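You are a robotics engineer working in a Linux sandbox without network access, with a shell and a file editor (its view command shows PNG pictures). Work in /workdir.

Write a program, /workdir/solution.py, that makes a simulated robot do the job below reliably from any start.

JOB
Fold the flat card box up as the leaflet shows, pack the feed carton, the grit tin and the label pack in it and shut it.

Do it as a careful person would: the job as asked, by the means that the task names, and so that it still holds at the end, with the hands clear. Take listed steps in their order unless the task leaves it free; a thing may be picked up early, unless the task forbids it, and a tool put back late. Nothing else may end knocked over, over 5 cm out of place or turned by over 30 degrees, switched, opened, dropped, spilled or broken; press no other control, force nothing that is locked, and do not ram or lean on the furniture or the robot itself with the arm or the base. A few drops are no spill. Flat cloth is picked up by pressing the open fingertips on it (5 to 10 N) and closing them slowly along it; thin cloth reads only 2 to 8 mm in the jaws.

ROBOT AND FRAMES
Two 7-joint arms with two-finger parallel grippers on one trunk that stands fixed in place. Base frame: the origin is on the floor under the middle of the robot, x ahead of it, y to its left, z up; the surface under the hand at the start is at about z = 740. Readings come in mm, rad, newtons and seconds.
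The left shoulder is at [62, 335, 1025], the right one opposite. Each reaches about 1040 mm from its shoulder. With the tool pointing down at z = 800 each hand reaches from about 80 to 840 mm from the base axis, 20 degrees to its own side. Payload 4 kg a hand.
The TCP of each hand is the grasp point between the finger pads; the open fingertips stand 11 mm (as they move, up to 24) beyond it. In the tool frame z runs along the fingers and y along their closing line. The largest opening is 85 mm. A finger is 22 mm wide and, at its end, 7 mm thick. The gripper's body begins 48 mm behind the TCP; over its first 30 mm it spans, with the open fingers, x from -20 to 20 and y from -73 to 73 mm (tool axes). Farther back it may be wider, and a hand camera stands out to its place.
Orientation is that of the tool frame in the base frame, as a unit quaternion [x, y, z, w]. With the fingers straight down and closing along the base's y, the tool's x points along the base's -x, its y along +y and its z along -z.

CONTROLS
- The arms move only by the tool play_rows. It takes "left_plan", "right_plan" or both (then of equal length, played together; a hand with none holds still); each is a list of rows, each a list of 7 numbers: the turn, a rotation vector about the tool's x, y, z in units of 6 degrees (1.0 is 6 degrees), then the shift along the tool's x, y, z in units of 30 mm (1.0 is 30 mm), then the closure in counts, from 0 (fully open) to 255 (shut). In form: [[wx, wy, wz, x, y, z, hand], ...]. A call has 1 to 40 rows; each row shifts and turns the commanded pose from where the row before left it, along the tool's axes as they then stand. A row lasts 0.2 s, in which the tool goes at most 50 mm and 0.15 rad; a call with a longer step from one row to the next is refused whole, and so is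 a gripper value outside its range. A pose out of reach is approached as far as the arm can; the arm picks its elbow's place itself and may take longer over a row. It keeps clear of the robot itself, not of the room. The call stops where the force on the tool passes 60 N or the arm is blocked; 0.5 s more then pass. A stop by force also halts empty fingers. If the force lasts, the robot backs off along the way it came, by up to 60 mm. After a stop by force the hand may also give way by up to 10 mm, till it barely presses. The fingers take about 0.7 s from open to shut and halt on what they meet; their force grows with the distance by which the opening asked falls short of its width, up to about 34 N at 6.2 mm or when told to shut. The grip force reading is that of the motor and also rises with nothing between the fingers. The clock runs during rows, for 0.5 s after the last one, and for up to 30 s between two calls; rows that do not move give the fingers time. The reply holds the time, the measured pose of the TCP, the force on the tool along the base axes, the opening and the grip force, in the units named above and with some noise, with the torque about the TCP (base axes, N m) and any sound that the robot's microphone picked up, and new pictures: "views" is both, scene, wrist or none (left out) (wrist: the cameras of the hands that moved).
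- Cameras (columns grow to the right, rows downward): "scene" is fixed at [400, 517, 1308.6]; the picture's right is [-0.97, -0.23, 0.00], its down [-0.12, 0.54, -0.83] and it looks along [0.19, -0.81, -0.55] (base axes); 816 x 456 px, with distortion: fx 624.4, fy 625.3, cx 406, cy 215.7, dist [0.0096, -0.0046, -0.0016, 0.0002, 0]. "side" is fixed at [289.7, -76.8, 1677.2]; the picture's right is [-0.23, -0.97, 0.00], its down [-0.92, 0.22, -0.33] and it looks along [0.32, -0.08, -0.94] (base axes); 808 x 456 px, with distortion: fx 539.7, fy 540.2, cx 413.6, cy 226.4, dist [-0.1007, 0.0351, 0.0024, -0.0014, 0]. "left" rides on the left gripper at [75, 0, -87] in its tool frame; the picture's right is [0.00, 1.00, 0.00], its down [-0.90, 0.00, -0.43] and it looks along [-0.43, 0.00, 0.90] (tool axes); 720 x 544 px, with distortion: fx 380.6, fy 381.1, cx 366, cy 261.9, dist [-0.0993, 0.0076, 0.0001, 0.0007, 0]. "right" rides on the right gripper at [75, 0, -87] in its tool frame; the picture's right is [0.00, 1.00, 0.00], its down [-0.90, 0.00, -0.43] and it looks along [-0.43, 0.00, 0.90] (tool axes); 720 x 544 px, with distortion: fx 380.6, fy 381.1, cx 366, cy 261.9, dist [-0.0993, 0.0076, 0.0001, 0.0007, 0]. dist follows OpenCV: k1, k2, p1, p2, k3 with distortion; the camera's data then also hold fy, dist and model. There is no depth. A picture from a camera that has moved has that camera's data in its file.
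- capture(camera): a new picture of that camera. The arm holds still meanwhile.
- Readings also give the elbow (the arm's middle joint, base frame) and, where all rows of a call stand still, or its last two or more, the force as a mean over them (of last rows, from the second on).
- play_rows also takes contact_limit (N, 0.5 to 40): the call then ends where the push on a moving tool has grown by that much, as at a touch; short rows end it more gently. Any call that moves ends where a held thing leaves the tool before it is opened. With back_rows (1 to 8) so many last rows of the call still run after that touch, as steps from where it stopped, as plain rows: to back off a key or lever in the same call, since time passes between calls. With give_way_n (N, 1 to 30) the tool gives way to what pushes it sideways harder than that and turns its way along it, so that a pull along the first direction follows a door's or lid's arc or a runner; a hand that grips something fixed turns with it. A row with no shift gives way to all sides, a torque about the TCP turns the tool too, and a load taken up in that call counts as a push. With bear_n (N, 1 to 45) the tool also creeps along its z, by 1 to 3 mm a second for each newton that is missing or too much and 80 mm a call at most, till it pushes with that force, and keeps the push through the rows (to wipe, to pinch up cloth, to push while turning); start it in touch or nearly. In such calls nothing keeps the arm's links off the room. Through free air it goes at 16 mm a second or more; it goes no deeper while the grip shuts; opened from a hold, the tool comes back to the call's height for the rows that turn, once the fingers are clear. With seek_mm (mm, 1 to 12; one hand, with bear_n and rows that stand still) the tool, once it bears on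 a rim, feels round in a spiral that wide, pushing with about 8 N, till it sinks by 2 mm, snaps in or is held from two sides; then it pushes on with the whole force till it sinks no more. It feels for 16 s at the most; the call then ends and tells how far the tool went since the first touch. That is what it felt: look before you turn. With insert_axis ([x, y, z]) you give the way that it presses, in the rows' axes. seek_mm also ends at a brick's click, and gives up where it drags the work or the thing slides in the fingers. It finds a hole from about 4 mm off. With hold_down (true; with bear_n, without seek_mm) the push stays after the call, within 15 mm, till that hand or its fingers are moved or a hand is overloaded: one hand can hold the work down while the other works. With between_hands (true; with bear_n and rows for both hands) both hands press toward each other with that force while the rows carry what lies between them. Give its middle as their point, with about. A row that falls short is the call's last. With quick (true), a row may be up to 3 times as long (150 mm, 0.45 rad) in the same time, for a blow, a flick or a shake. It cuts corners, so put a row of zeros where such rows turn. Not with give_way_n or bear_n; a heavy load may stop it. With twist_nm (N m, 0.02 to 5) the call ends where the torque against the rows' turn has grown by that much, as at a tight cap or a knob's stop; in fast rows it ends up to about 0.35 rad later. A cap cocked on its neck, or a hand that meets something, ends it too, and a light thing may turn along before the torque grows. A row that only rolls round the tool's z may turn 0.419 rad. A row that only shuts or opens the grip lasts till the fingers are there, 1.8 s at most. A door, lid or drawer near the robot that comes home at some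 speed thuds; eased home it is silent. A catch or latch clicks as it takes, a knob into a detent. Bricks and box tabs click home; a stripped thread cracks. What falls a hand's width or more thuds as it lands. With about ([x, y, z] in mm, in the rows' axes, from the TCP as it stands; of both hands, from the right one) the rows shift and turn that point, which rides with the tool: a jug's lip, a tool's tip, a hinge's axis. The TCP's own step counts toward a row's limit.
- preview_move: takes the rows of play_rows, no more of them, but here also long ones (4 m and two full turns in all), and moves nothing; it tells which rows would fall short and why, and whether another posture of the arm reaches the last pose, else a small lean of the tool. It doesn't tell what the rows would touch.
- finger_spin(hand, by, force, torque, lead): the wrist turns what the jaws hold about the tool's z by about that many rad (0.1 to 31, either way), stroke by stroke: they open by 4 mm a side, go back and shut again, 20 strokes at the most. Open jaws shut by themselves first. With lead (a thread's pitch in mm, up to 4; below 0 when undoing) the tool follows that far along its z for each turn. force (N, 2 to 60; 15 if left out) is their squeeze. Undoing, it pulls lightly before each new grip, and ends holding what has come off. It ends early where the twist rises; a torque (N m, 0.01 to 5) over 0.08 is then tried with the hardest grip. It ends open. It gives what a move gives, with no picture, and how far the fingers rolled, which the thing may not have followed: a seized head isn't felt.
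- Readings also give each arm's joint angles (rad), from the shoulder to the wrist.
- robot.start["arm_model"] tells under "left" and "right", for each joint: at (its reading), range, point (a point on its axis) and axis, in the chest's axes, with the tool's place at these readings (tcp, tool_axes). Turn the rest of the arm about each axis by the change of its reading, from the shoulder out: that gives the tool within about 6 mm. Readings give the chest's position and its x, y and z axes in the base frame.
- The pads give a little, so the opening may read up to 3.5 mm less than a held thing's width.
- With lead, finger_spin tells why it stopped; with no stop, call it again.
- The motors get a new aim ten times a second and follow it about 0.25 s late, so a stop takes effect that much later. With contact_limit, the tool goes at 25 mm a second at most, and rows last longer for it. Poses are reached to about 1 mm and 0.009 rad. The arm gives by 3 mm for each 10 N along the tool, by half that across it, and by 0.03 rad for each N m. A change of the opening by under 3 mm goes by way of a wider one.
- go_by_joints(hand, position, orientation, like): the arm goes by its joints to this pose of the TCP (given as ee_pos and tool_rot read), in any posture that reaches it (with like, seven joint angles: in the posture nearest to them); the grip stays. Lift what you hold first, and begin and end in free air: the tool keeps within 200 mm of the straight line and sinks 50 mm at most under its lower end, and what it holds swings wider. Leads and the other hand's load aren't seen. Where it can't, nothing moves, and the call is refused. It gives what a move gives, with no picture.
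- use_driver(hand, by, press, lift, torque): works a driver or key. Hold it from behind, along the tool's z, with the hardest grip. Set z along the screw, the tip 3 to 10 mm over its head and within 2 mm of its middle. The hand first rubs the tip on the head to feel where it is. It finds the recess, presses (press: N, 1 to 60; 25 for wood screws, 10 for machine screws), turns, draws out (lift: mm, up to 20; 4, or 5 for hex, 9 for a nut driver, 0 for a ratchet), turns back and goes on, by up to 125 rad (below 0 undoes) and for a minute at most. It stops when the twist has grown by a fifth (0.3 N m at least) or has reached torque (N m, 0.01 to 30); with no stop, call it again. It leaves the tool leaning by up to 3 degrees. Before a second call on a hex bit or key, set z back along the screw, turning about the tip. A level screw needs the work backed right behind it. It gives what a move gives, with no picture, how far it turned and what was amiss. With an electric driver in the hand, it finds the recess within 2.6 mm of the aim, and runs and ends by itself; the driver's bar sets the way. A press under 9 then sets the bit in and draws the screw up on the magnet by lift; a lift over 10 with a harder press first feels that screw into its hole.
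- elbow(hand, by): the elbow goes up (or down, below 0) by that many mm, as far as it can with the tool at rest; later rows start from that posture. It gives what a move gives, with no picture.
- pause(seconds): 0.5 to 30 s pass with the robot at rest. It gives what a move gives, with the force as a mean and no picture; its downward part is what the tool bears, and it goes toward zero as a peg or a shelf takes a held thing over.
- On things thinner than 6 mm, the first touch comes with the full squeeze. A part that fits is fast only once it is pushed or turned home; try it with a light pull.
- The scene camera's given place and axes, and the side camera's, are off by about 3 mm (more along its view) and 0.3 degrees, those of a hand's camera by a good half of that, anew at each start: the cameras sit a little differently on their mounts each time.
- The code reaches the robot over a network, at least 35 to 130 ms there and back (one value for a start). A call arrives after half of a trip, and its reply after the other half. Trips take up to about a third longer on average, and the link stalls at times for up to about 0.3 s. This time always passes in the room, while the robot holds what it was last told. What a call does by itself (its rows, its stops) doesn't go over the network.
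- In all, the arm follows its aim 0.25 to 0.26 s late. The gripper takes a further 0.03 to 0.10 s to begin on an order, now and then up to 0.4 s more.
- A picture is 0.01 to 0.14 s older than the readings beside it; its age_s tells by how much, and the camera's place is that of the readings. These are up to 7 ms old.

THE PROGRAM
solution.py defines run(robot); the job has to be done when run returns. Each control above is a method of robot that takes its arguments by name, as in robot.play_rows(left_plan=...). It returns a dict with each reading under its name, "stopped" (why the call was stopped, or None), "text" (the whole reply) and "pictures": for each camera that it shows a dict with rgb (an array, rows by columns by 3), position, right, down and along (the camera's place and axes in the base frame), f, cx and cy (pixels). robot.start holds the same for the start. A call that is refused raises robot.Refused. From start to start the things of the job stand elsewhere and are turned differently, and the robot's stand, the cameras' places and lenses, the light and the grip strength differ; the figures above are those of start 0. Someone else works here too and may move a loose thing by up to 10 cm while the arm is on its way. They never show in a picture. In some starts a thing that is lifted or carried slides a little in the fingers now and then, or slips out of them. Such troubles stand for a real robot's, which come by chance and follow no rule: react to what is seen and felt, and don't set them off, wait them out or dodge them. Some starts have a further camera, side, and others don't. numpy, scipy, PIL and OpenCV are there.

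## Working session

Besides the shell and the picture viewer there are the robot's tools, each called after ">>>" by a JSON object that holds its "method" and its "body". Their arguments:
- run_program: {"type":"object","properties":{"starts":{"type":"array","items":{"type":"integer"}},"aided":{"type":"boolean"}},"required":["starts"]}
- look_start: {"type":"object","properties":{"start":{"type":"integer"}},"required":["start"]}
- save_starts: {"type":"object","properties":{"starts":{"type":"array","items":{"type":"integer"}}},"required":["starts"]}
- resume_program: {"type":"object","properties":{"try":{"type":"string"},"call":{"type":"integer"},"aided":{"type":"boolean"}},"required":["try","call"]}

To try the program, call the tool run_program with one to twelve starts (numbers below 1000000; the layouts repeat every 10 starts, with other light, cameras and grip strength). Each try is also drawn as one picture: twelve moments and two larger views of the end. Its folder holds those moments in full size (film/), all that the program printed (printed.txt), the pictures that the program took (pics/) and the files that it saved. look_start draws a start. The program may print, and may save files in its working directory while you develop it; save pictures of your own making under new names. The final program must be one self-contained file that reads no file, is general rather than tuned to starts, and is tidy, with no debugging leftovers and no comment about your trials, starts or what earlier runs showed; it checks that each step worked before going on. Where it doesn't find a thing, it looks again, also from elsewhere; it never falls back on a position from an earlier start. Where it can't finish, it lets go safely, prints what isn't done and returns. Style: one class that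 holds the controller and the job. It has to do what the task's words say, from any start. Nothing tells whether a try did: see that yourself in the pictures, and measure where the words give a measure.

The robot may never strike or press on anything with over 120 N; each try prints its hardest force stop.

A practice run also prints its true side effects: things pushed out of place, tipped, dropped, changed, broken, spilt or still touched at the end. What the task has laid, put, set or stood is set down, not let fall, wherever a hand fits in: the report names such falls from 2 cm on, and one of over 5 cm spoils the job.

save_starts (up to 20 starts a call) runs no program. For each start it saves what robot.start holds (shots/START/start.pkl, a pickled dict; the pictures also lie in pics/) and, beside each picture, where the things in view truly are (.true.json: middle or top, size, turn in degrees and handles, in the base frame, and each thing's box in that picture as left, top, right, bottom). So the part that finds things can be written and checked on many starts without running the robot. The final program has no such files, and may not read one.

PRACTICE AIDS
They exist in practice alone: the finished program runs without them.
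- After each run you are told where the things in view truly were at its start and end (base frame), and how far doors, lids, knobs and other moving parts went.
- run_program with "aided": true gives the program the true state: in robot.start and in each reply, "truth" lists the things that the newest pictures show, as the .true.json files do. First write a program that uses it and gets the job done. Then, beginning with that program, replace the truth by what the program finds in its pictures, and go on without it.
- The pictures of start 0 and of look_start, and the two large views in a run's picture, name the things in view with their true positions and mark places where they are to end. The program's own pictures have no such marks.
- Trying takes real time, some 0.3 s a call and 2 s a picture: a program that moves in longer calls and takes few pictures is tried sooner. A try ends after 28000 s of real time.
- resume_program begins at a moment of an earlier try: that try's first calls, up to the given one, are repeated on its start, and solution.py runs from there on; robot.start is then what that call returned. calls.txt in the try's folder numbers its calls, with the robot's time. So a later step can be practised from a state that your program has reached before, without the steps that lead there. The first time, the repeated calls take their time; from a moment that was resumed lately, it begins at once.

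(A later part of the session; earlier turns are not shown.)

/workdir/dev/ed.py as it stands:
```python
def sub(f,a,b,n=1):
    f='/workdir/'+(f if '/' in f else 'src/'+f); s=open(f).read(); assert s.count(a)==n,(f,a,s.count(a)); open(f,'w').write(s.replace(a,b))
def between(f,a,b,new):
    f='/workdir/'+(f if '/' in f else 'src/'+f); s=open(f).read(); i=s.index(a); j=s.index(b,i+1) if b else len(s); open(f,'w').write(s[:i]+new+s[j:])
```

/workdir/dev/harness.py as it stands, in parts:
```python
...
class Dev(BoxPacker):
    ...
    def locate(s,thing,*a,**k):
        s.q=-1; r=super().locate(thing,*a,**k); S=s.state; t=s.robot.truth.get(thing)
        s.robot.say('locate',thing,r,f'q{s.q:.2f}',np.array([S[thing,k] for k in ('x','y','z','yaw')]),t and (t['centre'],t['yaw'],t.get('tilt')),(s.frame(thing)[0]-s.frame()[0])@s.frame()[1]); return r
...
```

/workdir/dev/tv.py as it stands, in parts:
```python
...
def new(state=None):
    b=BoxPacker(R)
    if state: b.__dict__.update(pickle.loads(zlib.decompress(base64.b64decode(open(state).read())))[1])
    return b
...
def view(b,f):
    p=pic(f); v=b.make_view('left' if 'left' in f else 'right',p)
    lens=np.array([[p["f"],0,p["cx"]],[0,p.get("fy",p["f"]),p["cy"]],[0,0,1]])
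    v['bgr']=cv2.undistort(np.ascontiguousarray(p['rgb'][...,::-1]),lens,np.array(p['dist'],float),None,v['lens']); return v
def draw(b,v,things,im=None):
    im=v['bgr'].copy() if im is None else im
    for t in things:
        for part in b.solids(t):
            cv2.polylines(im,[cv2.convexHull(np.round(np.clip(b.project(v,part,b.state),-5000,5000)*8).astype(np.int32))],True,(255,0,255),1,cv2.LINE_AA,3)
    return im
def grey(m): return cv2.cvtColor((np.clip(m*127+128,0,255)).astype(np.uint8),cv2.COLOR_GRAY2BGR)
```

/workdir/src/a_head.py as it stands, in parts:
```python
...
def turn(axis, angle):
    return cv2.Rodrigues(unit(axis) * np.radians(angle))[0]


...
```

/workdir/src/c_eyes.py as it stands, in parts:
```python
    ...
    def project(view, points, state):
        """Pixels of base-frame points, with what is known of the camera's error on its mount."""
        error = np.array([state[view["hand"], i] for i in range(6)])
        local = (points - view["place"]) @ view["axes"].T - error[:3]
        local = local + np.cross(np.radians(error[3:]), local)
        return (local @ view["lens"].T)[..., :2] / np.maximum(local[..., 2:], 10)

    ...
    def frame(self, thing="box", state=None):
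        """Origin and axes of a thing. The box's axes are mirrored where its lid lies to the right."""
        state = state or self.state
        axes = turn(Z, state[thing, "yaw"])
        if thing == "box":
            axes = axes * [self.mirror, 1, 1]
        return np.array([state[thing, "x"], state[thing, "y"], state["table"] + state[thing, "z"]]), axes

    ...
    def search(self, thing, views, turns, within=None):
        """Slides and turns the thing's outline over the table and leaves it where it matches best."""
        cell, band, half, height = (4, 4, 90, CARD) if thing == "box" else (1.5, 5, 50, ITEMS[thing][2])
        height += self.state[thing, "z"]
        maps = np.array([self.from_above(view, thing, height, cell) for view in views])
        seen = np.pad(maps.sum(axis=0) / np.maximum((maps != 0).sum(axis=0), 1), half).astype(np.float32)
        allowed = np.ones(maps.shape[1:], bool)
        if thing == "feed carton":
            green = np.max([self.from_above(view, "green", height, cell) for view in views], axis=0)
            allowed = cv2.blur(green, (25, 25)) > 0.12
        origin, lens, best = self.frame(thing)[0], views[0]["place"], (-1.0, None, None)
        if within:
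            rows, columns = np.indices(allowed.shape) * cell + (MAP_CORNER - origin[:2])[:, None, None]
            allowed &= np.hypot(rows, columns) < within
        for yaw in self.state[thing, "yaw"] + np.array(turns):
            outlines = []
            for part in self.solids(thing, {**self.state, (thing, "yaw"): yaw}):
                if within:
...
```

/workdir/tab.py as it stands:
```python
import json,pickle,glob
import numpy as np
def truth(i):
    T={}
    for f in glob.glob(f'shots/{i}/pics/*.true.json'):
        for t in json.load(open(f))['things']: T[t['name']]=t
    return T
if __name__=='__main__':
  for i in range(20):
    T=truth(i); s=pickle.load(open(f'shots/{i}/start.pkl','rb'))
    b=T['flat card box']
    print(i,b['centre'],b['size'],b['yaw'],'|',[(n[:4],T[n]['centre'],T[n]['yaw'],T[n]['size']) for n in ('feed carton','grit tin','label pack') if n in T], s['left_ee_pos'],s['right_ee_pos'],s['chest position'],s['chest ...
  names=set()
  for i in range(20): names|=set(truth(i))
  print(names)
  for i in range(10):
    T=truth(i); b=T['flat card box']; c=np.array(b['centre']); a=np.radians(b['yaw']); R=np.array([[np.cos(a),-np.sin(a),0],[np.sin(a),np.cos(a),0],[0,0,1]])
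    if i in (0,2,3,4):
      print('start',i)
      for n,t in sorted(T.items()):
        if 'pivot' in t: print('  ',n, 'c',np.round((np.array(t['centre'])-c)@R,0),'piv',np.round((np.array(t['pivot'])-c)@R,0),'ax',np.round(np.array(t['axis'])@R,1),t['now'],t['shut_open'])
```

View /workdir/runs/053_start2/film.png

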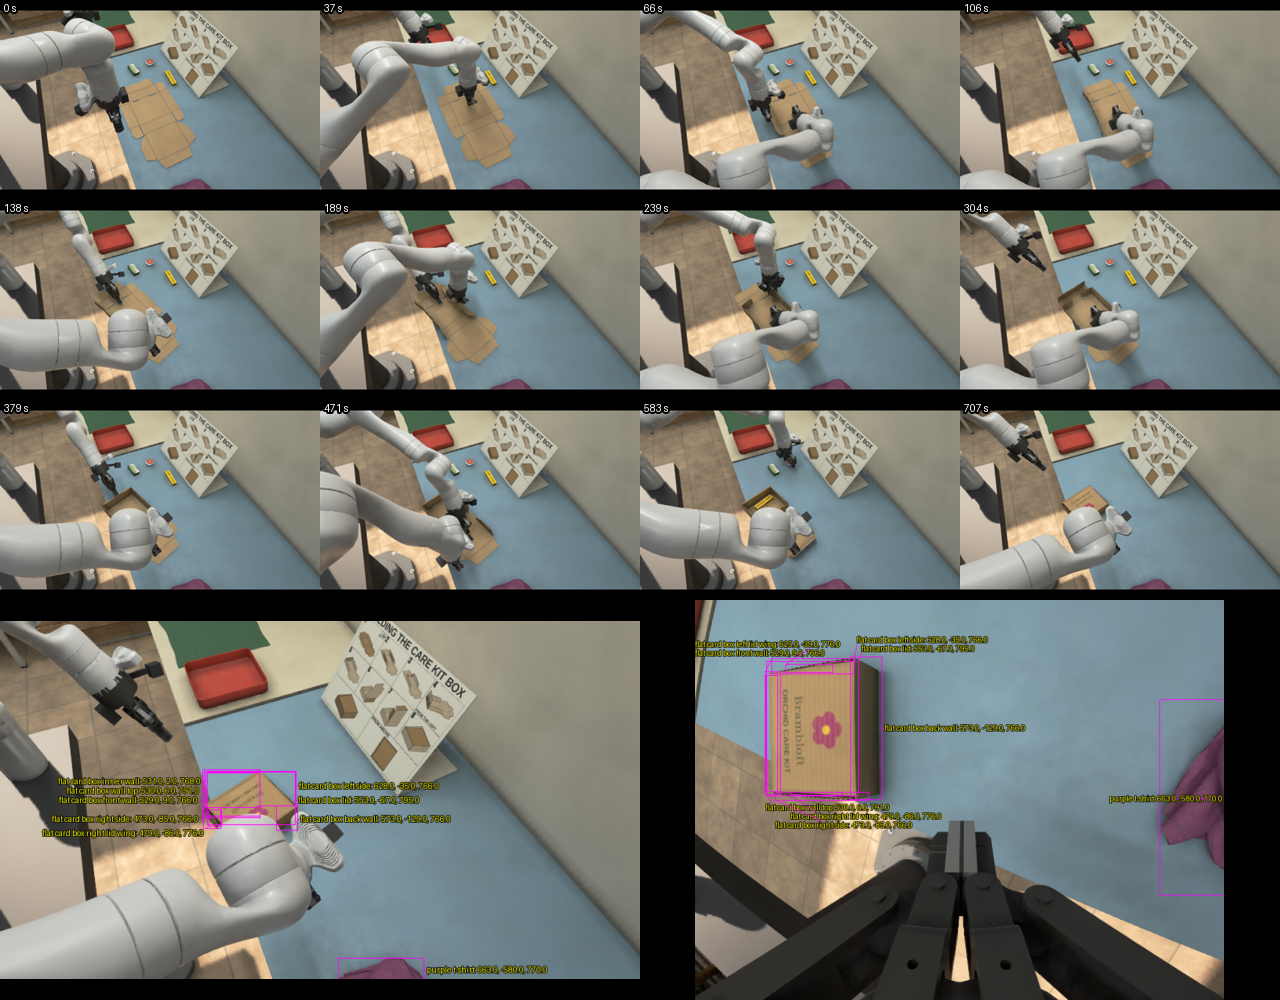

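```bash
cd /workdir; cp -r src /tmp/src_053; mkdir -p keep; cp -r src keep/src_053; awk '/===== folding the far side/{p=1} p' runs/053_start7/log.txt | cut -c1-175 | sed 's/ d\[[^]]*\]//' | head -75
```

```text
39 ===== folding the far side 107s
39 place far side [ 550. -112.  192.]
40   let_go r tip[ 2.8 44.3 25.6] F[ 1.5 -0.5 -0.6] g0.0
41   travel r tip[-66.6 249.4 195.3] F[ 0.7  0.3 -0.3] g0.0
42 look r () True q0.91 [577.2 -68.5 174.6]  err 0.1 -0.5 yaw -0.4 ns=87/86
43   travel r tip[-81.7   0.3  65.4] F[ 0.5 -0.   0.3] g34.1
44   make_room r tip[-80.8   1.4  26.7] F[-1.  -0.  -0.1] g34.1
45   make_room r tip[-80.9   1.4  25.8] F[ 0.2  0.9 -0.6] g2.7
46   make_room r tip[-100.6   69.9   26.9] F[-0.5 -0.6  0.5] g2.7
47   make_room r tip[-81.2  -0.1  27.8] F[0.4 0.4 0.2] g33.9
48   travel r tip[-67.  250.4 195. ] F[0.6 0.1 0.9] g0.0
49 look r () True q0.92 [ 549.8 -110.   192. ]  err -0.0 -1.1 yaw -0.0 ns=87/86
50   travel l tip[ -68.3 -169.6  194.7] F[-0.3  0.3  0.2] g0.0
50 place far side None
51 look l () True q0.94 [ 549.5 -110.3  192. ]  err -0.3 -0.8 yaw -0.0 ns=87/86
52   travel l tip[ -1.1 -44.3  24.1] F[ 0.2  0.2 -1. ] g0.0
53   hold l tip[  0.1 -45.8   6.6] F[-0.5 -0.5 -0.2] g0.0
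54   bear l tip[ -0.2 -45.9   6.4] F[-0.6 -2.3  5.3] g0.0
55   bear l tip[ -0.4 -45.9   6.3] F[-3.6  5.2 38. ] g0.0
56   bear l tip[ -0.4 -46.    6.2] F[ 0.1  0.9 37.1] g0.0
57 look r ('far side',) True q0.91 [ 550.1 -110.   192. ]  err 0.3 -0.9 yaw -0.0 ns=87/86
58   travel r tip[146.7 -46.   20.5] F[ 0.4  0.1 -0.4] g0.0 oF[-0.6 -0.9 35.8]
59   lift_edge r tip[147.8 -44.3   1.3] F[1.5 2.3 3.1] g0.0 oF[-0.1  0.2 37.1]
60   lift_edge r tip[140.9 -45.3   2.7] F[13.  -1.6  1. ] g0.0 oF[-0.2  0.3 36.7]
61   lift_edge r tip[140.4 -44.9   3.5] F[15.4 -2.1  0.9] g0.0 oF[-1.3  0.3 36.9]
62   lift_edge r tip[119.7 -44.5  41.1] F[8.5 0.4 5. ] g0.0 oF[-1.8  0.  36.8]
63   lift_edge r tip[148.3 -44.2  34.7] F[-0.5 -0.7 -0.2] g0.0 oF[-1.9  0.4 36.8]
64   travel r tip[-67.  251.4 195. ] F[-0.2  0.5  0.9] g0.0 oF[-1.9 -0.9 36.7]
65 look r ('far side',) True q0.91 [ 548.8 -110.6  191.6]  err -0.1 -0.4 yaw -0.4 ns=87/86 fs=23/23
66   travel r tip[149.3   9.   32.6] F[ 0.2  0.5 -0.9] g0.0 oF[-1.8 -0.9 37.4]
67   overbend r tip[66.1 10.7 27.1] F[5.2 0.7 6. ] g0.0 oF[-1.  -0.8 37.2]
69   overbend r tip[132.9  10.4  25. ] F[ 0.2 -0.2  0.4] g0.0 oF[-1.7  0.  36.1]
70   travel r tip[-66.5 250.2 194.1] F[ 0.9 -0.4  0.5] g0.0 oF[-2.3 -0.2 37.6]
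71 look r ('far side',) True q0.91 [ 548.4 -110.5  191.6]  err 0.5 -0.4 yaw -0.4 ns=87/86 fs=83/83
71 end [ 548.4 -110.5  191.6]  err 0.5 -0.4 yaw -0.4 ns=87/86 fs=83/83
71 ===== folding the near front ear 200s
71 place front ears None
72   let_go l tip[ -1.2 -45.1  26.7] F[ 0.8 -0.3  0.2] g0.0
73   travel l tip[ -67.1 -169.6  195.2] F[ 0.2  0.5 -0.2] g0.0
74 look r () True q0.92 [ 547.9 -110.5  191.7]  err 0.0 -0.5 yaw -0.3 ns=87/86 fs=83/83
75   travel r tip[ 0.5 45.4 21.9] F[ 0.1 -0.1 -0.5] g0.0
76   hold r tip[ 0.8 45.3  6.6] F[-1.4  0.7  3.5] g0.0
77   bear r tip[ 1.1 45.3  6.2] F[-5.9 -5.7 37. ] g0.0
78   bear r tip[ 1.1 45.3  6.2] F[ 2.4 -4.2 36. ] g0.0
79 look l () True q0.93 [ 548.3 -110.5  191.6]  err -0.6 -0.7 yaw -0.4 ns=87/86 fs=84/83
80   travel l tip[-116.7  -70.    69.1] F[-0.   0.1  0.1] g65.4 oF[ 3.1 -4.2 35.6]
81   fold_ear l tip[-79.2 -58.4  24.9] F[-10.7 -23.    8.7] g22.6 oF[ 4.4 11.  36.4]
82   fold_ear l tip[-82.6 -65.3  81.5] F[ 0.3  0.2 -0.4] g68.0 oF[ 6.3  7.5 34.7]
83   travel l tip[ -68.3 -170.   194. ] F[-0.5  0.1  0.3] g0.0 oF[ 5.1  8.  35.5]
84 look l ('near front ear',) True q0.94 [ 559.8 -120.4  186.3]  err -0.2 0.4 yaw 0.3 ns=87/86 nfe=81/11 fs=76/75
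84 end [ 559.8 -120.4  186.3]  err -0.2 0.4 yaw 0.3 ns=87/86 nfe=81/11 fs=76/75
84 ===== folding the far front ear 234s
84 place front ears None
85   travel l tip[ -67.6 -170.1  193.8] F[ 0.3 -0.7  0.8] g0.0 oF[ 7.2  6.2 35.4]
86 look l () True q0.94 [ 559.9 -120.   186.2]  err -0.1 -0.0 yaw 0.2 ns=87/86 nfe=12/11 fs=76/75
87    ! left hand out of reach, approached as far as the arm can: row 9 (row 9: joint 4 at its end (1 is at the shoulder); short by 29.0 mm and 0.07 rad)
87   travel l tip[104.7 -81.4 119.8] F[-0.3 -0.1 -0.3] g66.0 oF[ 6.3  6.2 37. ]
88    ! left hand out of reach, approached as far as the arm can: row 2 (row 2: joint 4 at its end (1 is at the shoulder); short by 9.0 mm and 0.017 rad)
88   fold_ear l tip[104.1 -80.8  86.1] F[-0.1 -0.4  0.4] g66.0 oF[ 5.9  6.2 36. ]
89   fold_ear l tip[ 85.3 -63.3  81. ] F[ 0.7  0.9 -0.4] g67.6 oF[ 5.1  5.  36.2]
90    ! left hand out of reach, approached as far as the arm can: row 2 (row 2: joint 4 at its end (1 is at the shoulder); short by 7.0 mm and 0.0 rad)
90   travel l tip[ 83.  -63.2 128.2] F[-0.5 -1.   0.3] g67.6 oF[ 5.2  5.5 36. ]
91 look l ('far front ear',) False q0.49 [ 559.9 -120.   186.2]  err 0.7 1.1 yaw 0.2 ns=87/86 nfe=12/11 fs=76/64 ffe=82/-1
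92    ! left hand out of reach, approached as far as the arm can: row 1 (row 1: joint 4 at its end (1 is at the shoulder); short by 11.0 mm and 0.0 rad)
92   travel l tip[ 81.9 -64.2 137.9] F[-0.1 -0.  -0.2] g0.0 oF[ 5.9  5.  36.4]
93 look l ('far front ear',) False q0.45 [ 559.9 -120.   186.2]  err 0.7 1.1 yaw 0.2 ns=87/86 nfe=12/11 fs=76/64 ffe=82/-1
94    ! left hand out of reach, approached as far as the arm can: row 1 (row 1: joint 4 at its end (1 is at the shoulder); short by 21.0 mm and 0.0 rad)
94   travel l tip[ 80.9 -64.7 147.7] F[0.5 1.  0.7] g0.0 oF[ 4.9  5.2 36.3]
95 look l ('far front ear',) False q0.53 [ 559.9 -120.   186.2]  err 0.7 1.1 yaw 0.2 ns=87/86 nfe=12/11 fs=76/64 ffe=82/-1
95 RETREAT <run_path>.Setback: the box can't be made out
96   let_go r tip[-2.  42.2 25.8] F[ 0.1 -0.1 -0.2] g0.0
97    ! left hand out of reach, approached as far as the arm can: row 4 (row 4: joint 4 at its end (1 is at the shoulder); short by 4.0 mm and 0.0 rad)
97   retreat l tip[ 81.1 -64.8 153.7] F[-0.4  0.5 -0.1] g0.0
98   travel l tip[ -67.9 -168.7  193.5] F[-0.1  0.1  0.5] g0.0
99   retreat r tip[ 0.1 63.4 46.7] F[-0.3  0.3 -0.6] g0.0
```

```bash
cd /workdir; for r in 052 053; do for s in 0 1 2 3 4 5 6 7 8 9; do echo -n "$r $s: "; awk '/===== folding the near front ear/{p=1} /===== folding the inner/{p=0} p' runs/${r}_start$s/log.txt | grep "fold_ear" | grep "g2[0-9]\.\|g1[0-9]\.\|g3[0-9]\." | sed 's/.*tip/tip/; s/ d\[[^]]*\]//; s/oF.*//' | tr '\n' ' '; echo; done; done; ls runs/053_start7/film; ls runs/053_start7/pics/*.png | xargs -n1 basename | tr '\n' ' '
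```

```text
052 0: tip[-75.5 -45.3  25.5] F[-0.8 -0.2  0. ] g21.5  tip[ 76.1 -45.1  25.7] F[-0.4  0.3  0.2] g20.6  
052 1: tip[-75.7 -45.3  25.9] F[-0.3  1.2 -0.3] g21.2  tip[ 75.6 -45.2  25.9] F[-0.8  1.   0.6] g22.0  
052 2: tip[-76.3 -46.2  26. ] F[0.2 0.4 0.7] g21.8  tip[ 76.5 -44.9  25.5] F[-0.5  0.5 -0.7] g21.6  
052 3: tip[-75.5 -44.9  25.9] F[ 0.2 -0.2 -0.1] g21.2  tip[ 76.7 -44.7  25.5] F[-1.  -0.5 -0.3] g21.7  
052 4: tip[-75.1 -45.5  25.5] F[-0.7  0.4 -1.2] g21.3  tip[ 76.2 -45.5  26.1] F[-0.5 -0.7  0.6] g21.7  tip[ 76.2 -45.5  26.1] F[-0.5 -0.7  0.6] g21.7  
052 5: tip[-75.6 -45.7  25.4] F[-0.  -0.5  0.8] g21.4  tip[-75.6 -45.7  25.4] F[-0.  -0.5  0.8] g21.4  tip[ 76.9 -44.8  26.3] F[-0.6 -1.3  0.5] g22.3  
052 6: tip[-75.6 -44.8  24. ] F[1.2 0.4 0.6] g21.9  tip[ 76.8 -44.2  25.9] F[ 0.  -0.1  0.4] g22.1  
052 7: tip[-76.2 -45.3  24.6] F[-0.3  0.  -0.8] g21.4  tip[ 75.9 -44.7  25.5] F[-0.5 -0.3 -1.5] g22.1  
052 8: tip[-76.3 -44.5  25.8] F[ 0.5 -0.3  0.1] g21.9  tip[ 76.1 -44.7  25.4] F[0.4 1.2 0.5] g22.2  
052 9: tip[-75.2 -44.7  26.1] F[ 0.4 -0.2  0.2] g21.3  tip[ 76.2 -45.2  25.8] F[ 0.4 -0.3  0. ] g22.4  
053 0: tip[-76.1 -44.7  25.6] F[ 0.6 -0.5 -0.9] g22.1  tip[-76.1 -44.7  25.6] F[ 0.6 -0.5 -0.9] g22.1  tip[ 74.9 -43.7  25. ] F[ 0.  -1.1  0.5] g21.7  
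053 1: tip[-75.1 -44.8  25. ] F[-1.1  2.1  1. ] g21.5  tip[ 75.8 -44.   25.2] F[0.6 0.6 0.9] g22.0  
053 2: tip[-75.5 -44.6  27.2] F[-0.2 -0.2 -1. ] g22.4  tip[ 75.9 -45.6  25.4] F[0.9 0.7 0. ] g20.0  
053 3: tip[-76.3 -45.1  26. ] F[ 0.2 -1.  -0.5] g21.8  tip[ 75.3 -46.1  25.1] F[ 1.2 -1.   0.2] g22.0  
053 4: tip[-75.8 -44.8  26. ] F[0.2 1.4 0.5] g20.4  tip[ 76.7 -44.9  26.3] F[ 0.7 -0.4  0.7] g22.1  
053 5: tip[-74.5 -44.3  25.6] F[-0.4 -1.4 -0.5] g21.3  tip[ 77.3 -43.9  25.6] F[-0.9  0.   0.5] g20.5  
053 6: tip[-74.6 -44.5  26. ] F[-0.1  1.5 -0.8] g22.5  tip[ 77.2 -43.3  25.1] F[ 0.2 -0.4 -0.8] g21.7  
053 7: tip[-79.2 -58.4  24.9] F[-10.7 -23.    8.7] g22.6  
053 8: tip[-76.2 -45.1  26. ] F[-0.7 -0.1  0.1] g21.7  tip[ 76.1 -44.8  26. ] F[ 1.3  1.4 -0.3] g21.5  
053 9: tip[-75.4 -45.   25.4] F[ 1.  -0.1 -0.8] g22.0  tip[ 77.  -44.7  25.2] F[ 0.8  0.3 -0.2] g21.4  
00_0s.png
01_30s.png
02_47s.png
03_66s.png
04_100s.png
05_120s.png
06_156s.png
07_204s.png
08_240s.png
09_283s.png
10_333s.png
11_371s.png
000_left.png 000_right.png 000_scene.png 000_side.png 007_left.png 008_right.png 012_right.png 015_right.png 021_right.png 022_left.png 023_right.png 031_left.png 043_left.png 052_left.png 056_right.png 065_right.png 067_left.png 074_right.png 084_right.png 092_right.png 096_right.png 102_left.png 108_left.png 110_left.png 116_left.png 119_left.png 121_left.png 128_right.png 134_left.png 140_left.png 147_right.png 153_left.png 159_left.png 166_right.png 172_left.png 178_left.png 
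```

```bash
cd /workdir; awk '/===== packing the label/{p=1} p' runs/053_start1/log.txt | cut -c1-175 | sed 's/ d\[[^]]*\]//; s/fw=90.*//; s/ fl\[[^]]*\] y-*0 t0//' | grep -v "retreat\|travel . tip\[ *-6[0-9]" | head -120
```

```text
218 ===== packing the label pack 509s
219   let_go r tip[ -0.3 160.3  22.2] F[ 0.1  0.2 -0.6] g0.0
221 look l () True q1.00 [522.2 -44.1  -0.4]  err 0.2 -1.1 yaw 0.6 
221 locate label pack False q-1.00 [522.2 -44.1   3.   -0.4] ([724.0, -26.0, 749.0], -91.0, 0) [0. 0. 3.]
221 grasp Grasp(hand='right', spin=180, pitch=15, roll=0)
222   travel r tip[203.3   0.2  80.6] F[-0.5  0.6 -0.1] g41.4
223 locate label pack True q0.66 [725.5 -26.7   0.  -91.1] ([724.0, -26.0, 749.0], -91.0, 0) [203.1  18.8   0. ]
224   pick_up r tip[202.   10.6  31.8] F[0.6 0.8 0.1] g41.4
225   pick_up r tip[202.6  18.2   5.8] F[-0.2  0.5 -0.2] g41.4
226   pick_up r tip[203.   19.7   5.7] F[0.1 0.5 0.8] g29.3
227   pick_up r tip[203.   19.8   5. ] F[ 0.2 -0.2 -0.4] g26.0
228   set_down r tip[147.6  10.   65.7] F[-0.   0.2 -0.4] g26.0
229         truth  fl[-0.2  1.1  1.9] y-1 t0 la[147.7  10.1  69.9] y89 t0 gr[185.  261.3   8.9] y13 t0 fe[240.7 153.7   8.9] y61 t0
230   set_down r tip[ 16.6 -14.4  66.1] F[-0.3  0.3 -0.6] g26.0
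231         truth  fl[-0.2  1.1  1.9] y-1 t0 la[ 16.9 -14.8  69.9] y0 t0 gr[185.  261.3   8.9] y13 t0 fe[240.7 153.7   8.9] y61 t0
232 inhand 0.82 [ 1.4 -2.   0. ]
233   set_down r tip[ 15.5 -13.   34.3] F[1.  0.  0.5] g26.0
234         truth  fl[-0.2  1.1  1.9] y-1 t0 la[ 15.9 -12.8  37.9] y0 t0 gr[185.  261.3   8.9] y13 t0 fe[240.7 153.7   8.9] y61 t0
235    ! stopped in row 1 (right hand): the force on the tool changed by as much as was asked; the commanded pose now lies on the row's line, as far along as the tool go
235   set_down r tip[ 17.2 -11.2   8. ] F[ 0.2  0.1 -0.3] g26.0
236         truth  fl[-0.2  1.1  0.9] y-1 t0 la[ 16.8 -11.8  11.9] y0 t0 gr[185.  261.3   8.9] y13 t0 fe[240.7 153.7   8.9] y61 t0
237   set_down r tip[  7.6 -11.2  35. ] F[-0.7  0.4  0.7] g35.8
238         truth  fl[-0.2  1.1  0.9] y-1 t0 la[ 16.8 -11.8  11.9] y0 t0 gr[185.  261.3   8.9] y13 t0 fe[240.7 153.7   8.9] y61 t0
239   push_to_spot r tip[ 8.  16.7 36.1] F[-0.6 -0.4  0.2] g0.1
240         truth  fl[-0.2  1.1  0.9] y-1 t0 la[ 16.8 -11.8  11.9] y0 t0 gr[185.  261.3   8.9] y13 t0 fe[240.7 153.7   8.9] y61 t0
241   push_to_spot r tip[15.3 -9.1  9.2] F[ 0.3 -0.2  0. ] g0.1
242         truth  fl[-0.2  1.1  0.9] y-1 t0 la[ 17.  -34.8  11.9] y3 t0 gr[185.  261.3   8.9] y13 t0 fe[240.7 153.7   8.9] y61 t0
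243   push_to_spot r tip[ 2.2  8.2 56.6] F[ 0.9  0.8 -0.3] g0.1
244         truth  fl[-0.2  1.1  0.9] y-1 t0 la[ 17.  -34.8  11.9] y3 t0 gr[185.  261.3   8.9] y13 t0 fe[240.7 153.7   8.9] y61 t0
246 look l () True q1.00 [522.3 -44.   -0.4]  err 0.3 -1.0 yaw 0.6 
246 locate label pack True q0.92 [540.2 -80.6   3.    0.5] ([539.0, -79.0, 752.0], -177.0, 0) [ 18.1 -36.4   3. ]
246 end [522.3 -44.   -0.4]  err 0.3 -1.0 yaw 0.6 
246 ===== packing the grit tin 548s
247 look l () True q1.00 [522.4 -44.   -0.4]  err 0.4 -1.0 yaw 0.6 
247 locate grit tin False q-1.00 [522.4 -44.    3.   -0.4] ([709.0, 216.0, 749.0], 13.0, 0) [0. 0. 3.]
247 grasp Grasp(hand='left', spin=0, pitch=0, roll=0)
248   travel l tip[187.5 262.8  80.5] F[ 1.1  0.6 -1. ] g65.5
249 locate grit tin True q1.00 [708.7 215.3   0.   -0.2] ([709.0, 216.0, 749.0], 13.0, 0) [184.5 260.6   0. ]
250   pick_up l tip[184.1 261.5  30. ] F[ 0.3 -0.4 -0.1] g65.5
251   pick_up l tip[183.8 260.3   1.6] F[-0.1  0.7  0. ] g65.5
252   pick_up l tip[183.3 260.5   1.9] F[-0.4 -0.  -0.4] g53.7
253   pick_up l tip[183.3 260.5   0.1] F[ 0.1 -0.1  0. ] g49.4
254   set_down l tip[115.1 186.1  62.6] F[0.6 0.5 0.5] g49.4
255         truth  fl[-0.4  1.   0.9] y-1 t0 la[ 16.9 -34.8  11.9] y3 t0 gr[116.4 185.9  71.9] y13 t0 fe[240.6 153.7   8.9] y61 t0
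256   set_down l tip[-42.2   7.6  63.7] F[-0.1 -0.   0.1] g49.4
257         truth  fl[-0.4  1.   0.9] y-1 t0 la[ 16.9 -34.8  11.9] y3 t0 gr[-40.4   7.8  71.9] y2 t0 fe[240.6 153.7   8.9] y61 t0
258 inhand 1.00 [ 0.2 -1.3  0. ]
259   set_down l tip[-41.    9.2  30.2] F[ 0.2 -0.7  0.2] g49.4
260         truth  fl[-0.4  1.   0.9] y-1 t0 la[ 16.9 -34.8  11.9] y3 t0 gr[-39.4   8.8  38.9] y2 t0 fe[240.6 153.7   8.9] y61 t0
261    ! stopped in row 1 (left hand): the force on the tool changed by as much as was asked; the commanded pose now lies on the row's line, as far along as the tool got
261   set_down l tip[-41.3   9.4   3.2] F[0.1 0.6 0.7] g49.4
262         truth  fl[-0.4  1.   0.9] y-1 t0 la[ 16.9 -34.8  11.9] y3 t0 gr[-40.4   8.8  11.9] y2 t0 fe[240.6 153.7   8.9] y61 t0
263   set_down l tip[-42.    9.3  32.7] F[ 0.9 -0.1 -0.2] g59.7
264         truth  fl[-0.4  1.   0.9] y-1 t0 la[ 16.9 -34.8  11.9] y3 t0 gr[-39.4   8.8  11.9] y2 t0 fe[240.6 153.7   8.9] y61 t0
266 look l () True q1.00 [521.9 -43.9  -0.4]  err -0.0 -0.9 yaw 0.6 
266 locate grit tin True q1.00 [482.7 -36.    3.   -0.4] ([483.0, -35.0, 752.0], 2.0, 0) [-39.3   7.7   3. ]
266 end [521.9 -43.9  -0.4]  err -0.0 -0.9 yaw 0.6 
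266 ===== packing the feed carton 573s
267 look l () True q1.00 [522.  -44.   -0.4]  err -0.0 -1.0 yaw 0.6 
267 locate feed carton False q-1.00 [522.  -44.    3.   -0.4] ([764.0, 108.0, 749.0], 61.0, 0) [0. 0. 3.]
267 grasp Grasp(hand='left', spin=0, pitch=0, roll=-8)
268   travel l tip[231. 162.  86.] F[ 0.2  0.8 -0.5] g50.8
269 locate feed carton True q0.60 [760.3  98.2   0.   61.5] ([764.0, 108.0, 749.0], 61.0, 0) [237.4 143.7   0. ]
269 grasp Grasp(hand='left', spin=0, pitch=0, roll=-8)
270   travel l tip[226.  148.6  87.5] F[-0.2 -0.1  0.1] g50.8
271 locate feed carton True q0.58 [769.2 115.2   0.   61.9] ([764.0, 108.0, 749.0], 61.0, 0) [246.2 160.8   0. ]
271 grasp Grasp(hand='left', spin=0, pitch=0, roll=-8)
272   travel l tip[233.9 164.   86.6] F[ 0.  -0.4  0.1] g50.8
273 locate feed carton True q0.64 [761.5 100.7   0.   61.5] ([764.0, 108.0, 749.0], 61.0, 0) [238.6 146.2   0. ]
273 grasp Grasp(hand='left', spin=0, pitch=0, roll=-8)
274   travel l tip[228.1 151.1  83.8] F[-0.1 -0.1 -0.8] g50.8
275 locate feed carton False q0.55 [761.5 100.7   0.   61.5] ([764.0, 108.0, 749.0], 61.0, 0) [238.6 146.2   0. ]
276   travel l tip[-39.  244.9 272. ] F[-0.5  0.1  0.3] g0.0
277 locate feed carton True q1.00 [764.8 107.6   0.   62.2] ([764.0, 108.0, 749.0], 61.0, 0) [241.9 153.2   0. ]
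277 RETREAT <run_path>.Setback: no hand gets round it
282 look l () True q1.00 [522.2 -43.8  -0.4]  err 0.2 -0.8 yaw 0.6 
282 locate feed carton False q-1.00 [522.2 -43.8   3.   -0.4] ([764.0, 108.0, 749.0], 61.0, 0) [0. 0. 3.]
282 grasp Grasp(hand='left', spin=0, pitch=0, roll=-8)
283   travel l tip[230.9 158.1  83.1] F[ 0.4 -0.1  0.3] g51.2
284 locate feed carton True q0.60 [759.4  96.4   0.   61.5] ([764.0, 108.0, 749.0], 61.0, 0) [236.2 141.9   0. ]
284 grasp Grasp(hand='left', spin=0, pitch=0, roll=-8)
285   travel l tip[226.3 147.5  85.5] F[-0.1  0.9 -0.1] g51.2
286 locate feed carton True q0.57 [768.9 114.3   0.   61.8] ([764.0, 108.0, 749.0], 61.0, 0) [245.6 159.9   0. ]
286 grasp Grasp(hand='left', spin=0, pitch=0, roll=-8)
287   travel l tip[234.2 165.1  85. ] F[-0.2 -1.  -0.2] g51.2
288 locate feed carton True q0.67 [762.4 102.1   0.   61.4] ([764.0, 108.0, 749.0], 61.0, 0) [239.2 147.6   0. ]
288 grasp Grasp(hand='left', spin=0, pitch=0, roll=-8)
289   travel l tip[229.4 153.3  85.3] F[-0.   1.  -0.2] g51.2
290 locate feed carton True q0.58 [757.8  93.7   0.   61.6] ([764.0, 108.0, 749.0], 61.0, 0) [234.6 139.1   0. ]
291   pick_up l tip[231.7 140.8  33.4] F[-0.2  0.2  0. ] g51.2
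292   pick_up l tip[236.7 139.7   6.9] F[ 0.4 -0.3  0.7] g51.2
293   pick_up l tip[235.6 139.4   6.1] F[ 0.8 -0.1  0.6] g39.1
294   pick_up l tip[235.7 139.4   5.2] F[ 0.4 -0.4 -0.7] g37.2
295   set_down l tip[171.7 102.5  67.5] F[ 0.3  0.5 -0.1] g37.2
296         truth  fl[-0.2  0.8  0.9] y-1 t0 la[ 17.1 -35.1  11.9] y3 t0 gr[-39.2   8.5  11.9] y2 t0 fe[178.  117.1  70.9] y62 t0
297   set_down l tip[27.2 11.4 66.5] F[ 0.7 -1.  -1.2] g37.2
298         truth  fl[-0.2  0.8  0.9] y-1 t0 la[ 17.1 -35.1  11.9] y3 t0 gr[-39.2   8.5  11.9] y2 t0 fe[42.8 12.1 69.9] y0 t4
299 inhand 0.31 [ 2.7 -1.6  0. ]
300   set_down l tip[27.1 11.2 32.5] F[ 0.2  0.6 -0.6] g37.2
301         truth  fl[-0.2  0.8  0.9] y-1 t0 la[ 18.1 -35.1  11.9] y3 t0 gr[-39.2   8.5  11.9] y2 t0 fe[42.8 12.1 35.9] y0 t4
302    ! stopped in row 1 (left hand): the force on the tool changed by as much as was asked; the commanded pose now lies on the row's line, as far along as the tool got
302   set_down l tip[28.1 11.1  9.2] F[-0.   0.8  0. ] g37.2
303         truth  la[ 19.1 -35.1  11.9] y3 t0 gr[-38.2   8.5  11.9] y3 t0 fe[43.8 11.1 12.9] y0 t4
304   set_down l tip[28.5 14.  37. ] F[ 0.2 -0.2  0.1] g46.0
305         truth  la[ 19.1 -37.1  11.9] y1 t0 gr[-38.2   8.5  11.9] y3 t0 fe[43.8 11.1 11.9] y0 t0
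307 look l () True q1.00 [523.6 -44.   -0.2]  err 0.6 -1.0 yaw -0.2 
307 locate feed carton True q1.00 [566.3 -37.2   3.   -1.1] ([566.0, -33.0, 752.0], 0.0, 0) [42.6  6.9  3. ]
307 RETREAT <run_path>.Setback: it doesn't lie at its spot
312 look l () True q1.00 [523.6 -43.8  -0.2]  err 0.6 -0.8 yaw -0.2 
312 locate feed carton True q0.97 [566.3 -36.9   3.   -1.4] ([566.0, -33.0, 752.0], 0.0, 0) [42.7  7.   3. ]
312 grasp Grasp(hand='right', spin=0, pitch=0, roll=4)
313   travel r tip[43.1  2.5 86.2] F[ 0.1 -0.1 -0.4] g51.4
314 locate feed carton True q0.75 [554.3 -34.4   3.    0.1] ([566.0, -33.0, 752.0], 0.0, 0) [30.7  9.5  3. ]
314 grasp Grasp(hand='right', spin=0, pitch=0, roll=4)
315   travel r tip[31.   4.4 86.2] F[ 0.2 -0.6 -0.8] g51.4
316 locate feed carton True q0.79 [558.8 -34.2   3.    0.2] ([566.0, -33.0, 752.0], 0.0, 0) [35.1  9.7  3. ]
317   pick_up r tip[36.4  7.7 36.3] F[-0.3  0.3 -0.2] g51.4
318    ! stopped in row 1 (right hand): the force on the tool changed by as much as was asked; the commanded pose now lies on the row's line, as far along as the tool go
318   pick_up r tip[36.6  9.5 17.9] F[ 0.  -0.2  1.3] g51.4
318 RETREAT <run_path>.Setback: the fingers came down on something
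```

```bash
cd /workdir; ls runs/053_start1/pics/*.png | xargs -n1 basename | tail -42| tr '\n' ' '; for s in 0 2 3 4 5 6 8 9; do echo; echo "== $s"; grep -h "locate feed.*True\|inhand" runs/053_start$s/log.txt | tail -6 | cut -c1-130; done
```

```text
266_side.png 269_side.png 270_right.png 272_side.png 274_side.png 276_side.png 278_side.png 280_side.png 282_side.png 284_left.png 285_left.png 287_left.png 294_side.png 296_side.png 297_left.png 299_side.png 301_side.png 303_side.png 305_left.png 306_left.png 308_left.png 310_left.png 312_left.png 314_left.png 317_left.png 322_left.png 324_left.png 326_left.png 328_left.png 330_left.png 336_side.png 339_side.png 340_left.png 342_side.png 344_side.png 346_side.png 348_left.png 353_left.png 355_right.png 357_right.png 365_left.png 367_right.png 
== 0
6 locate feed carton True q1.00 [646.4  50.9   0.  -31.9] ([643.0, 53.0, 749.0], 148.0, 0) [106.2 311.3   0. ]
240 inhand 0.66 [1.7 0.5 0. ]
266 inhand 1.00 [ 1.3 -0.1  0. ]
277 locate feed carton True q1.00 [642.8  52.6   0.  -32.2] ([643.0, 53.0, 749.0], 148.0, 0) [145.7 274.3   0. ]
286 inhand 0.88 [-2.1 -0.3  0. ]
294 locate feed carton True q0.92 [ 473.8 -181.8    3.   -15.6] ([473.0, -179.0, 752.0], 168.0, 0) [29.9  9.7  3. ]

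== 2
6 locate feed carton True q1.00 [670.  165.7   0.  -81. ] ([669.0, 166.0, 749.0], 99.0, 0) [  20.2 -265.7    0. ]
271 inhand 0.83 [ 1.2 -0.9  0. ]
297 inhand 1.00 [2.  0.4 0. ]
308 locate feed carton True q0.61 [671.9 157.5   0.  -80.6] ([669.0, 166.0, 749.0], 99.0, 0) [ 186.6 -172.3    0. ]
317 inhand 0.88 [7.3 0.7 0. ]
325 locate feed carton True q0.86 [581.5 -66.5   3.   15.3] ([581.0, -67.0, 752.0], 18.0, 0) [30.  11.5  3. ]

== 3
6 locate feed carton True q0.97 [709.8 134.3   0.   33.7] ([709.0, 132.0, 749.0], 33.0, 0) [  88.9 -377.7    0. ]
264 inhand 0.99 [-1.8 -0.8  0. ]
290 inhand 1.00 [-0.9  0.1  0. ]
301 locate feed carton True q0.91 [708.9 132.1   0.   32.9] ([709.0, 132.0, 749.0], 33.0, 0) [ 246.1 -226.9    0. ]
310 inhand 0.65 [-3.6  0.1  0. ]
318 locate feed carton True q1.00 [ 567.7 -155.7    3.    15.9] ([569.0, -158.0, 752.0], 16.0, 0) [30.5 10.2  3. ]

== 4
6 locate feed carton True q0.99 [746.7 172.3   0.   87.6] ([746.0, 172.0, 749.0], 88.0, 0) [188.  199.3   0. ]
229 inhand 0.84 [0.9 0.4 0. ]
255 inhand 1.00 [ 1.3 -0.8  0. ]
266 locate feed carton True q0.59 [746.2 167.1   0.   88.4] ([746.0, 172.0, 749.0], 88.0, 0) [205.5 249.8   0. ]
275 inhand 0.87 [ 3.6 -0.6  0. ]
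283 locate feed carton True q1.00 [570.  -73.3   3.   -1.3] ([569.0, -70.0, 752.0], 0.0, 0) [29.   9.3  3. ]

== 5
6 locate feed carton True q0.99 [730.  193.7   0.   67.4] ([727.0, 192.0, 749.0], 67.0, 0) [119.8 322.5   0. ]
266 inhand 0.96 [-0.3 -1.1  0. ]
292 inhand 1.00 [ 0.4 -1.4  0. ]
303 locate feed carton True q0.99 [727.6 190.9   0.   67.4] ([727.0, 192.0, 749.0], 67.0, 0) [159.9 279.9   0. ]
312 inhand 0.86 [-1.6 -0.6  0. ]
320 locate feed carton True q0.92 [568.6 -62.2   3.   -5.3] ([569.0, -60.0, 752.0], -6.0, 0) [30.6 10.4  3. ]

== 6
6 locate feed carton True q0.97 [795.6 202.5   0.   65.2] ([792.0, 202.0, 749.0], -114.0, 0) [ 173.4 -138.9    0. ]
299 inhand 0.96 [-1.7  0.7  0. ]
325 inhand 1.00 [-2.   0.9  0. ]
336 locate feed carton True q1.00 [792.9 201.    0.   66.3] ([792.0, 202.0, 749.0], -114.0, 0) [275.3 -90.    0. ]
345 inhand 0.82 [-1.1  1.7  0. ]
353 locate feed carton True q1.00 [572.3  53.5   3.   12.4] ([573.0, 52.0, 752.0], -168.0, 0) [29.3  9.6  3. ]

== 8
6 locate feed carton True q0.68 [728.9 119.    0.  -22.3] ([729.0, 120.0, 749.0], 158.0, 0) [ 185.3 -129.7    0. ]
250 inhand 0.97 [-1.7 -0.6  0. ]
276 inhand 1.00 [-1.3  1.3  0. ]
287 locate feed carton True q0.99 [728.6 121.    0.  -22.2] ([729.0, 120.0, 749.0], 158.0, 0) [ 177.8 -140.7    0. ]
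296 inhand 0.88 [-1.7  0.5  0. ]
304 locate feed carton True q0.93 [573.4 -23.3   3.   -4.1] ([574.0, -25.0, 752.0], 177.0, 0) [29.5 10.7  3. ]

== 9
6 locate feed carton True q1.00 [697.5  65.6   0.  -29.9] ([697.0, 65.0, 749.0], 150.0, 0) [228.8 -44.6   0. ]
248 inhand 1.00 [ 1.  -0.1  0. ]
274 inhand 1.00 [-1.7 -0.2  0. ]
285 locate feed carton True q1.00 [695.9  65.6   0.  -29.8] ([697.0, 65.0, 749.0], 150.0, 0) [ 145.1 -115.8    0. ]
294 inhand 0.85 [0.5 0.2 0. ]
302 locate feed carton True q1.00 [557.3 -32.3   3.  -11.5] ([556.0, -36.0, 752.0], 168.0, 0) [30.3  9.2  3. ]
```

```bash
cd /workdir; cat > /tmp/a.py <<'E'
exec(open('dev/tv.py').read())
ims=[]
for run,st,fs,tr in (('053_start1','0266',('308_left','310_left','312_left'),(764,108,0,61)),):
  for f in fs:
    b=new(f'runs/{run}/state_{st}.txt')
    v=view(b,f'runs/{run}/pics/{f}.png'); t='feed carton'
    b.state.update(zip(((t,k) for k in ('x','y','z','yaw')),tr))
    im=draw(b,v,[t]); m=draw(b,v,[t],grey(v['maps'][t])); g=grey(v['maps']['green']*2-1)
    ims.append(np.hstack([x[40:340,160:600] for x in (im,m,g)]))
cv2.imwrite('/tmp/o.png',np.vstack(ims))
E
python3 /tmp/a.py
```

```text
(no output)
```

View /tmp/o.png

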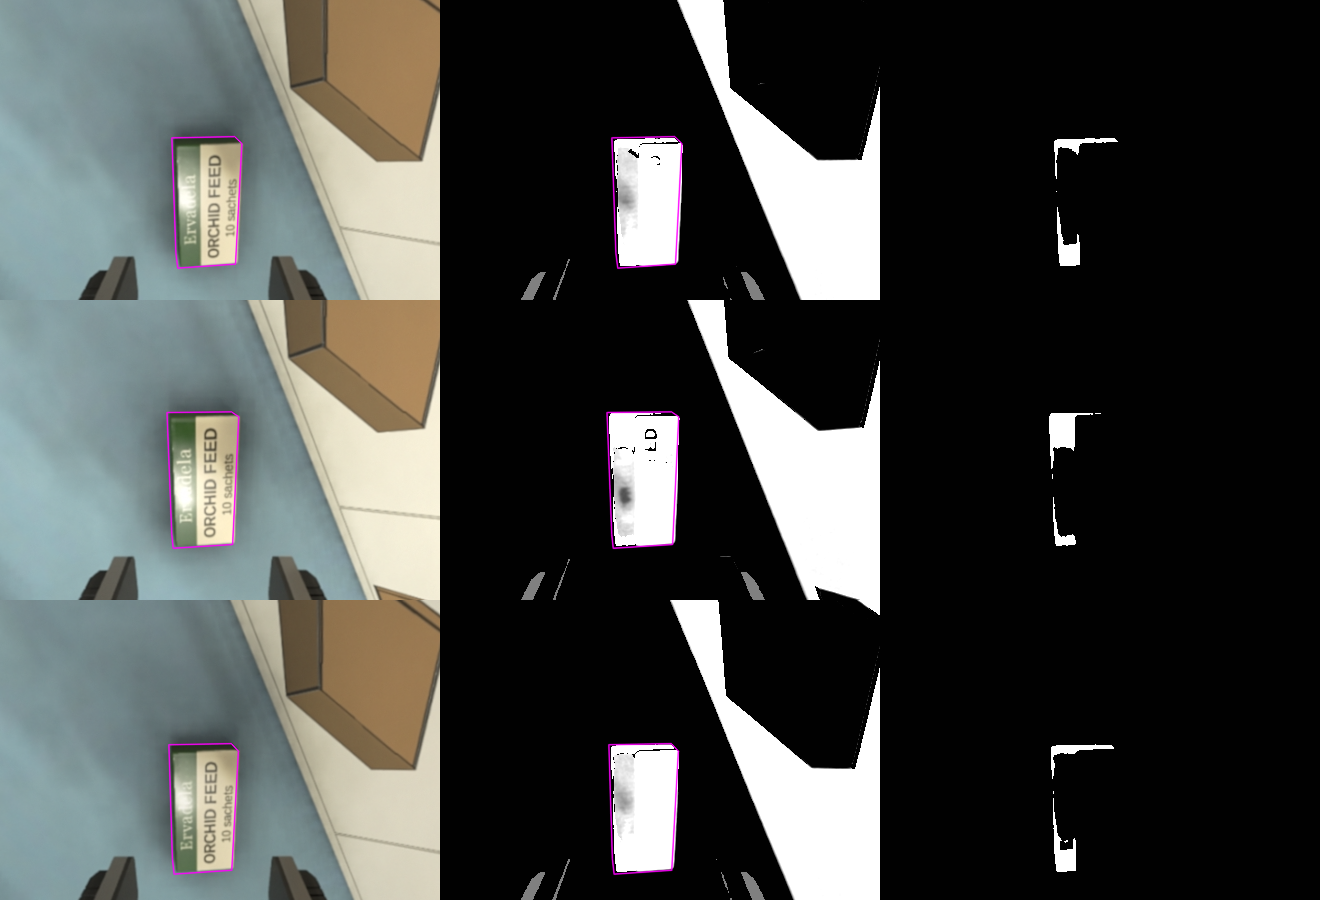

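```bash
cd /workdir; cat >> dev/tv.py <<'E'
def picmap(run):
    calls=[int(l.split()[0]) for l in open(f'runs/{run}/calls.txt') if l.strip().endswith('capture')]
    fs=[f for f in sorted(glob.glob(f'runs/{run}/pics/*.png')) if '/000_' not in f]
    assert len(calls)==len(fs),(len(calls),len(fs))
    return dict(zip(calls,fs))
def state_before(run,call):
    return [f for f in sorted(glob.glob(f'runs/{run}/state_*.txt')) if int(f[-8:-4])<=call][-1]
E
cat > dev/locs.py <<'E'
exec(open('dev/tv.py').read())
import ast
runs=sorted(r[5:] for a in sys.argv[1:] for r in glob.glob(f'runs/{a}_start*'))
bad=[]; stats={}
for run in runs:
    pm=picmap(run)
    for l in open(f'runs/{run}/log.txt'):
        m=re.match(r'(\d+) locate (\w+ \w+) (\w+) q(\S+) \[.*?\] \((\[.*?\]), (\S+), ',l)
        if not m or int(m[1])<15 or m[4]=='-1.00': continue
        c,t=int(m[1]),m[2]; ctr=ast.literal_eval(m[5]); yaw=float(m[6])
        b=new(state_before(run,c-1)); v=view(b,pm[c])
        b.state.update({(t,'x'):ctr[0]+15,(t,'y'):ctr[1]-15,(t,'z'):ctr[2]-749,(t,'yaw'):yaw+25})
        fit=b.fit; q=[0]
        def f(*a,**k): q.append(fit(*a,**k)); return q[-1]
        b.fit=f
        ok=b.locate(t,[v],140)
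        e=(b.frame(t)[0]-ctr)@turn(Z,yaw); ey=(b.state[t,'yaw']-yaw+90)%180-90 if t!='grit tin' else 0
        stats.setdefault((t,ctr[2]>750),[]).append((ok,max(q),e[0],e[1],ey))
        if not ok or max(q)<0.8 or np.hypot(*e[:2])>4:
            print(run,c,t,ok,np.round(q[1:],2).tolist(),e[:2],round(ey,1)); 
            p=b.project(v,b.frame(t)[0][None],b.state)[0].astype(int); x,y=np.clip(p[0]-110,0,500),np.clip(p[1]-110,0,324)
            bad.append(np.vstack([draw(b,v,[t])[y:y+220,x:x+220],draw(b,v,[t],grey(v['maps'][t]))[y:y+220,x:x+220]]))
for k,s in stats.items(): s=np.array(s,float); print(k,len(s),'ok',s[:,0].sum(),'minq',s[:,1].min().round(2),'maxerr',np.abs(s[:,2:]).max(0))
if bad: cv2.imwrite('/tmp/o.png',np.hstack(bad[::max(1,len(bad)//6)][:7]))
E
cat > /tmp/e.py <<'E'
exec(open('dev/ed.py').read())
sub('c_eyes.py','allowed = cv2.blur(green, (25, 25)) > 0.12','allowed = cv2.blur(green, (55, 55)) > 0.01')
E
python3 /tmp/e.py; python3 dev/locs.py 053
```

```text
053_start0 231 label pack False [] [19.1  9.3] 25.0
053_start1 223 label pack True [0.66] [0.7 1.5] -0.1
053_start1 307 feed carton True [1.0] [ 0.4 -4.3] -1.7
053_start1 312 feed carton True [0.94] [ 0.7 -4.1] -2.3
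053_start1 314 feed carton True [0.71] [ 0.3 -1.5] -0.0
053_start1 316 feed carton True [0.74] [ 0.2 -1.2] 0.3
053_start1 325 feed carton True [0.67] [-0.  -1.6] -0.3
053_start5 257 label pack False [] [17.2 12.5] 25.0
053_start9 239 label pack True [0.69] [-0.5  1.4] 1.0
053_start9 302 feed carton True [1.0] [-0.7 -4.2] 2.5
('label pack', False) 11 ok 9.0 minq 0.0 maxerr [19.1 12.5 25. ]
('label pack', True) 9 ok 9.0 minq 0.82 maxerr [1.4 3.  4.4]
('grit tin', False) 9 ok 9.0 minq 1.0 maxerr [1.2 0.8 0. ]
('grit tin', True) 9 ok 9.0 minq 1.0 maxerr [1.7 1.  0. ]
('feed carton', False) 17 ok 17.0 minq 0.9 maxerr [1.2 1.5 1.7]
('feed carton', True) 14 ok 14.0 minq 0.67 maxerr [1.3 4.3 4.4]
```

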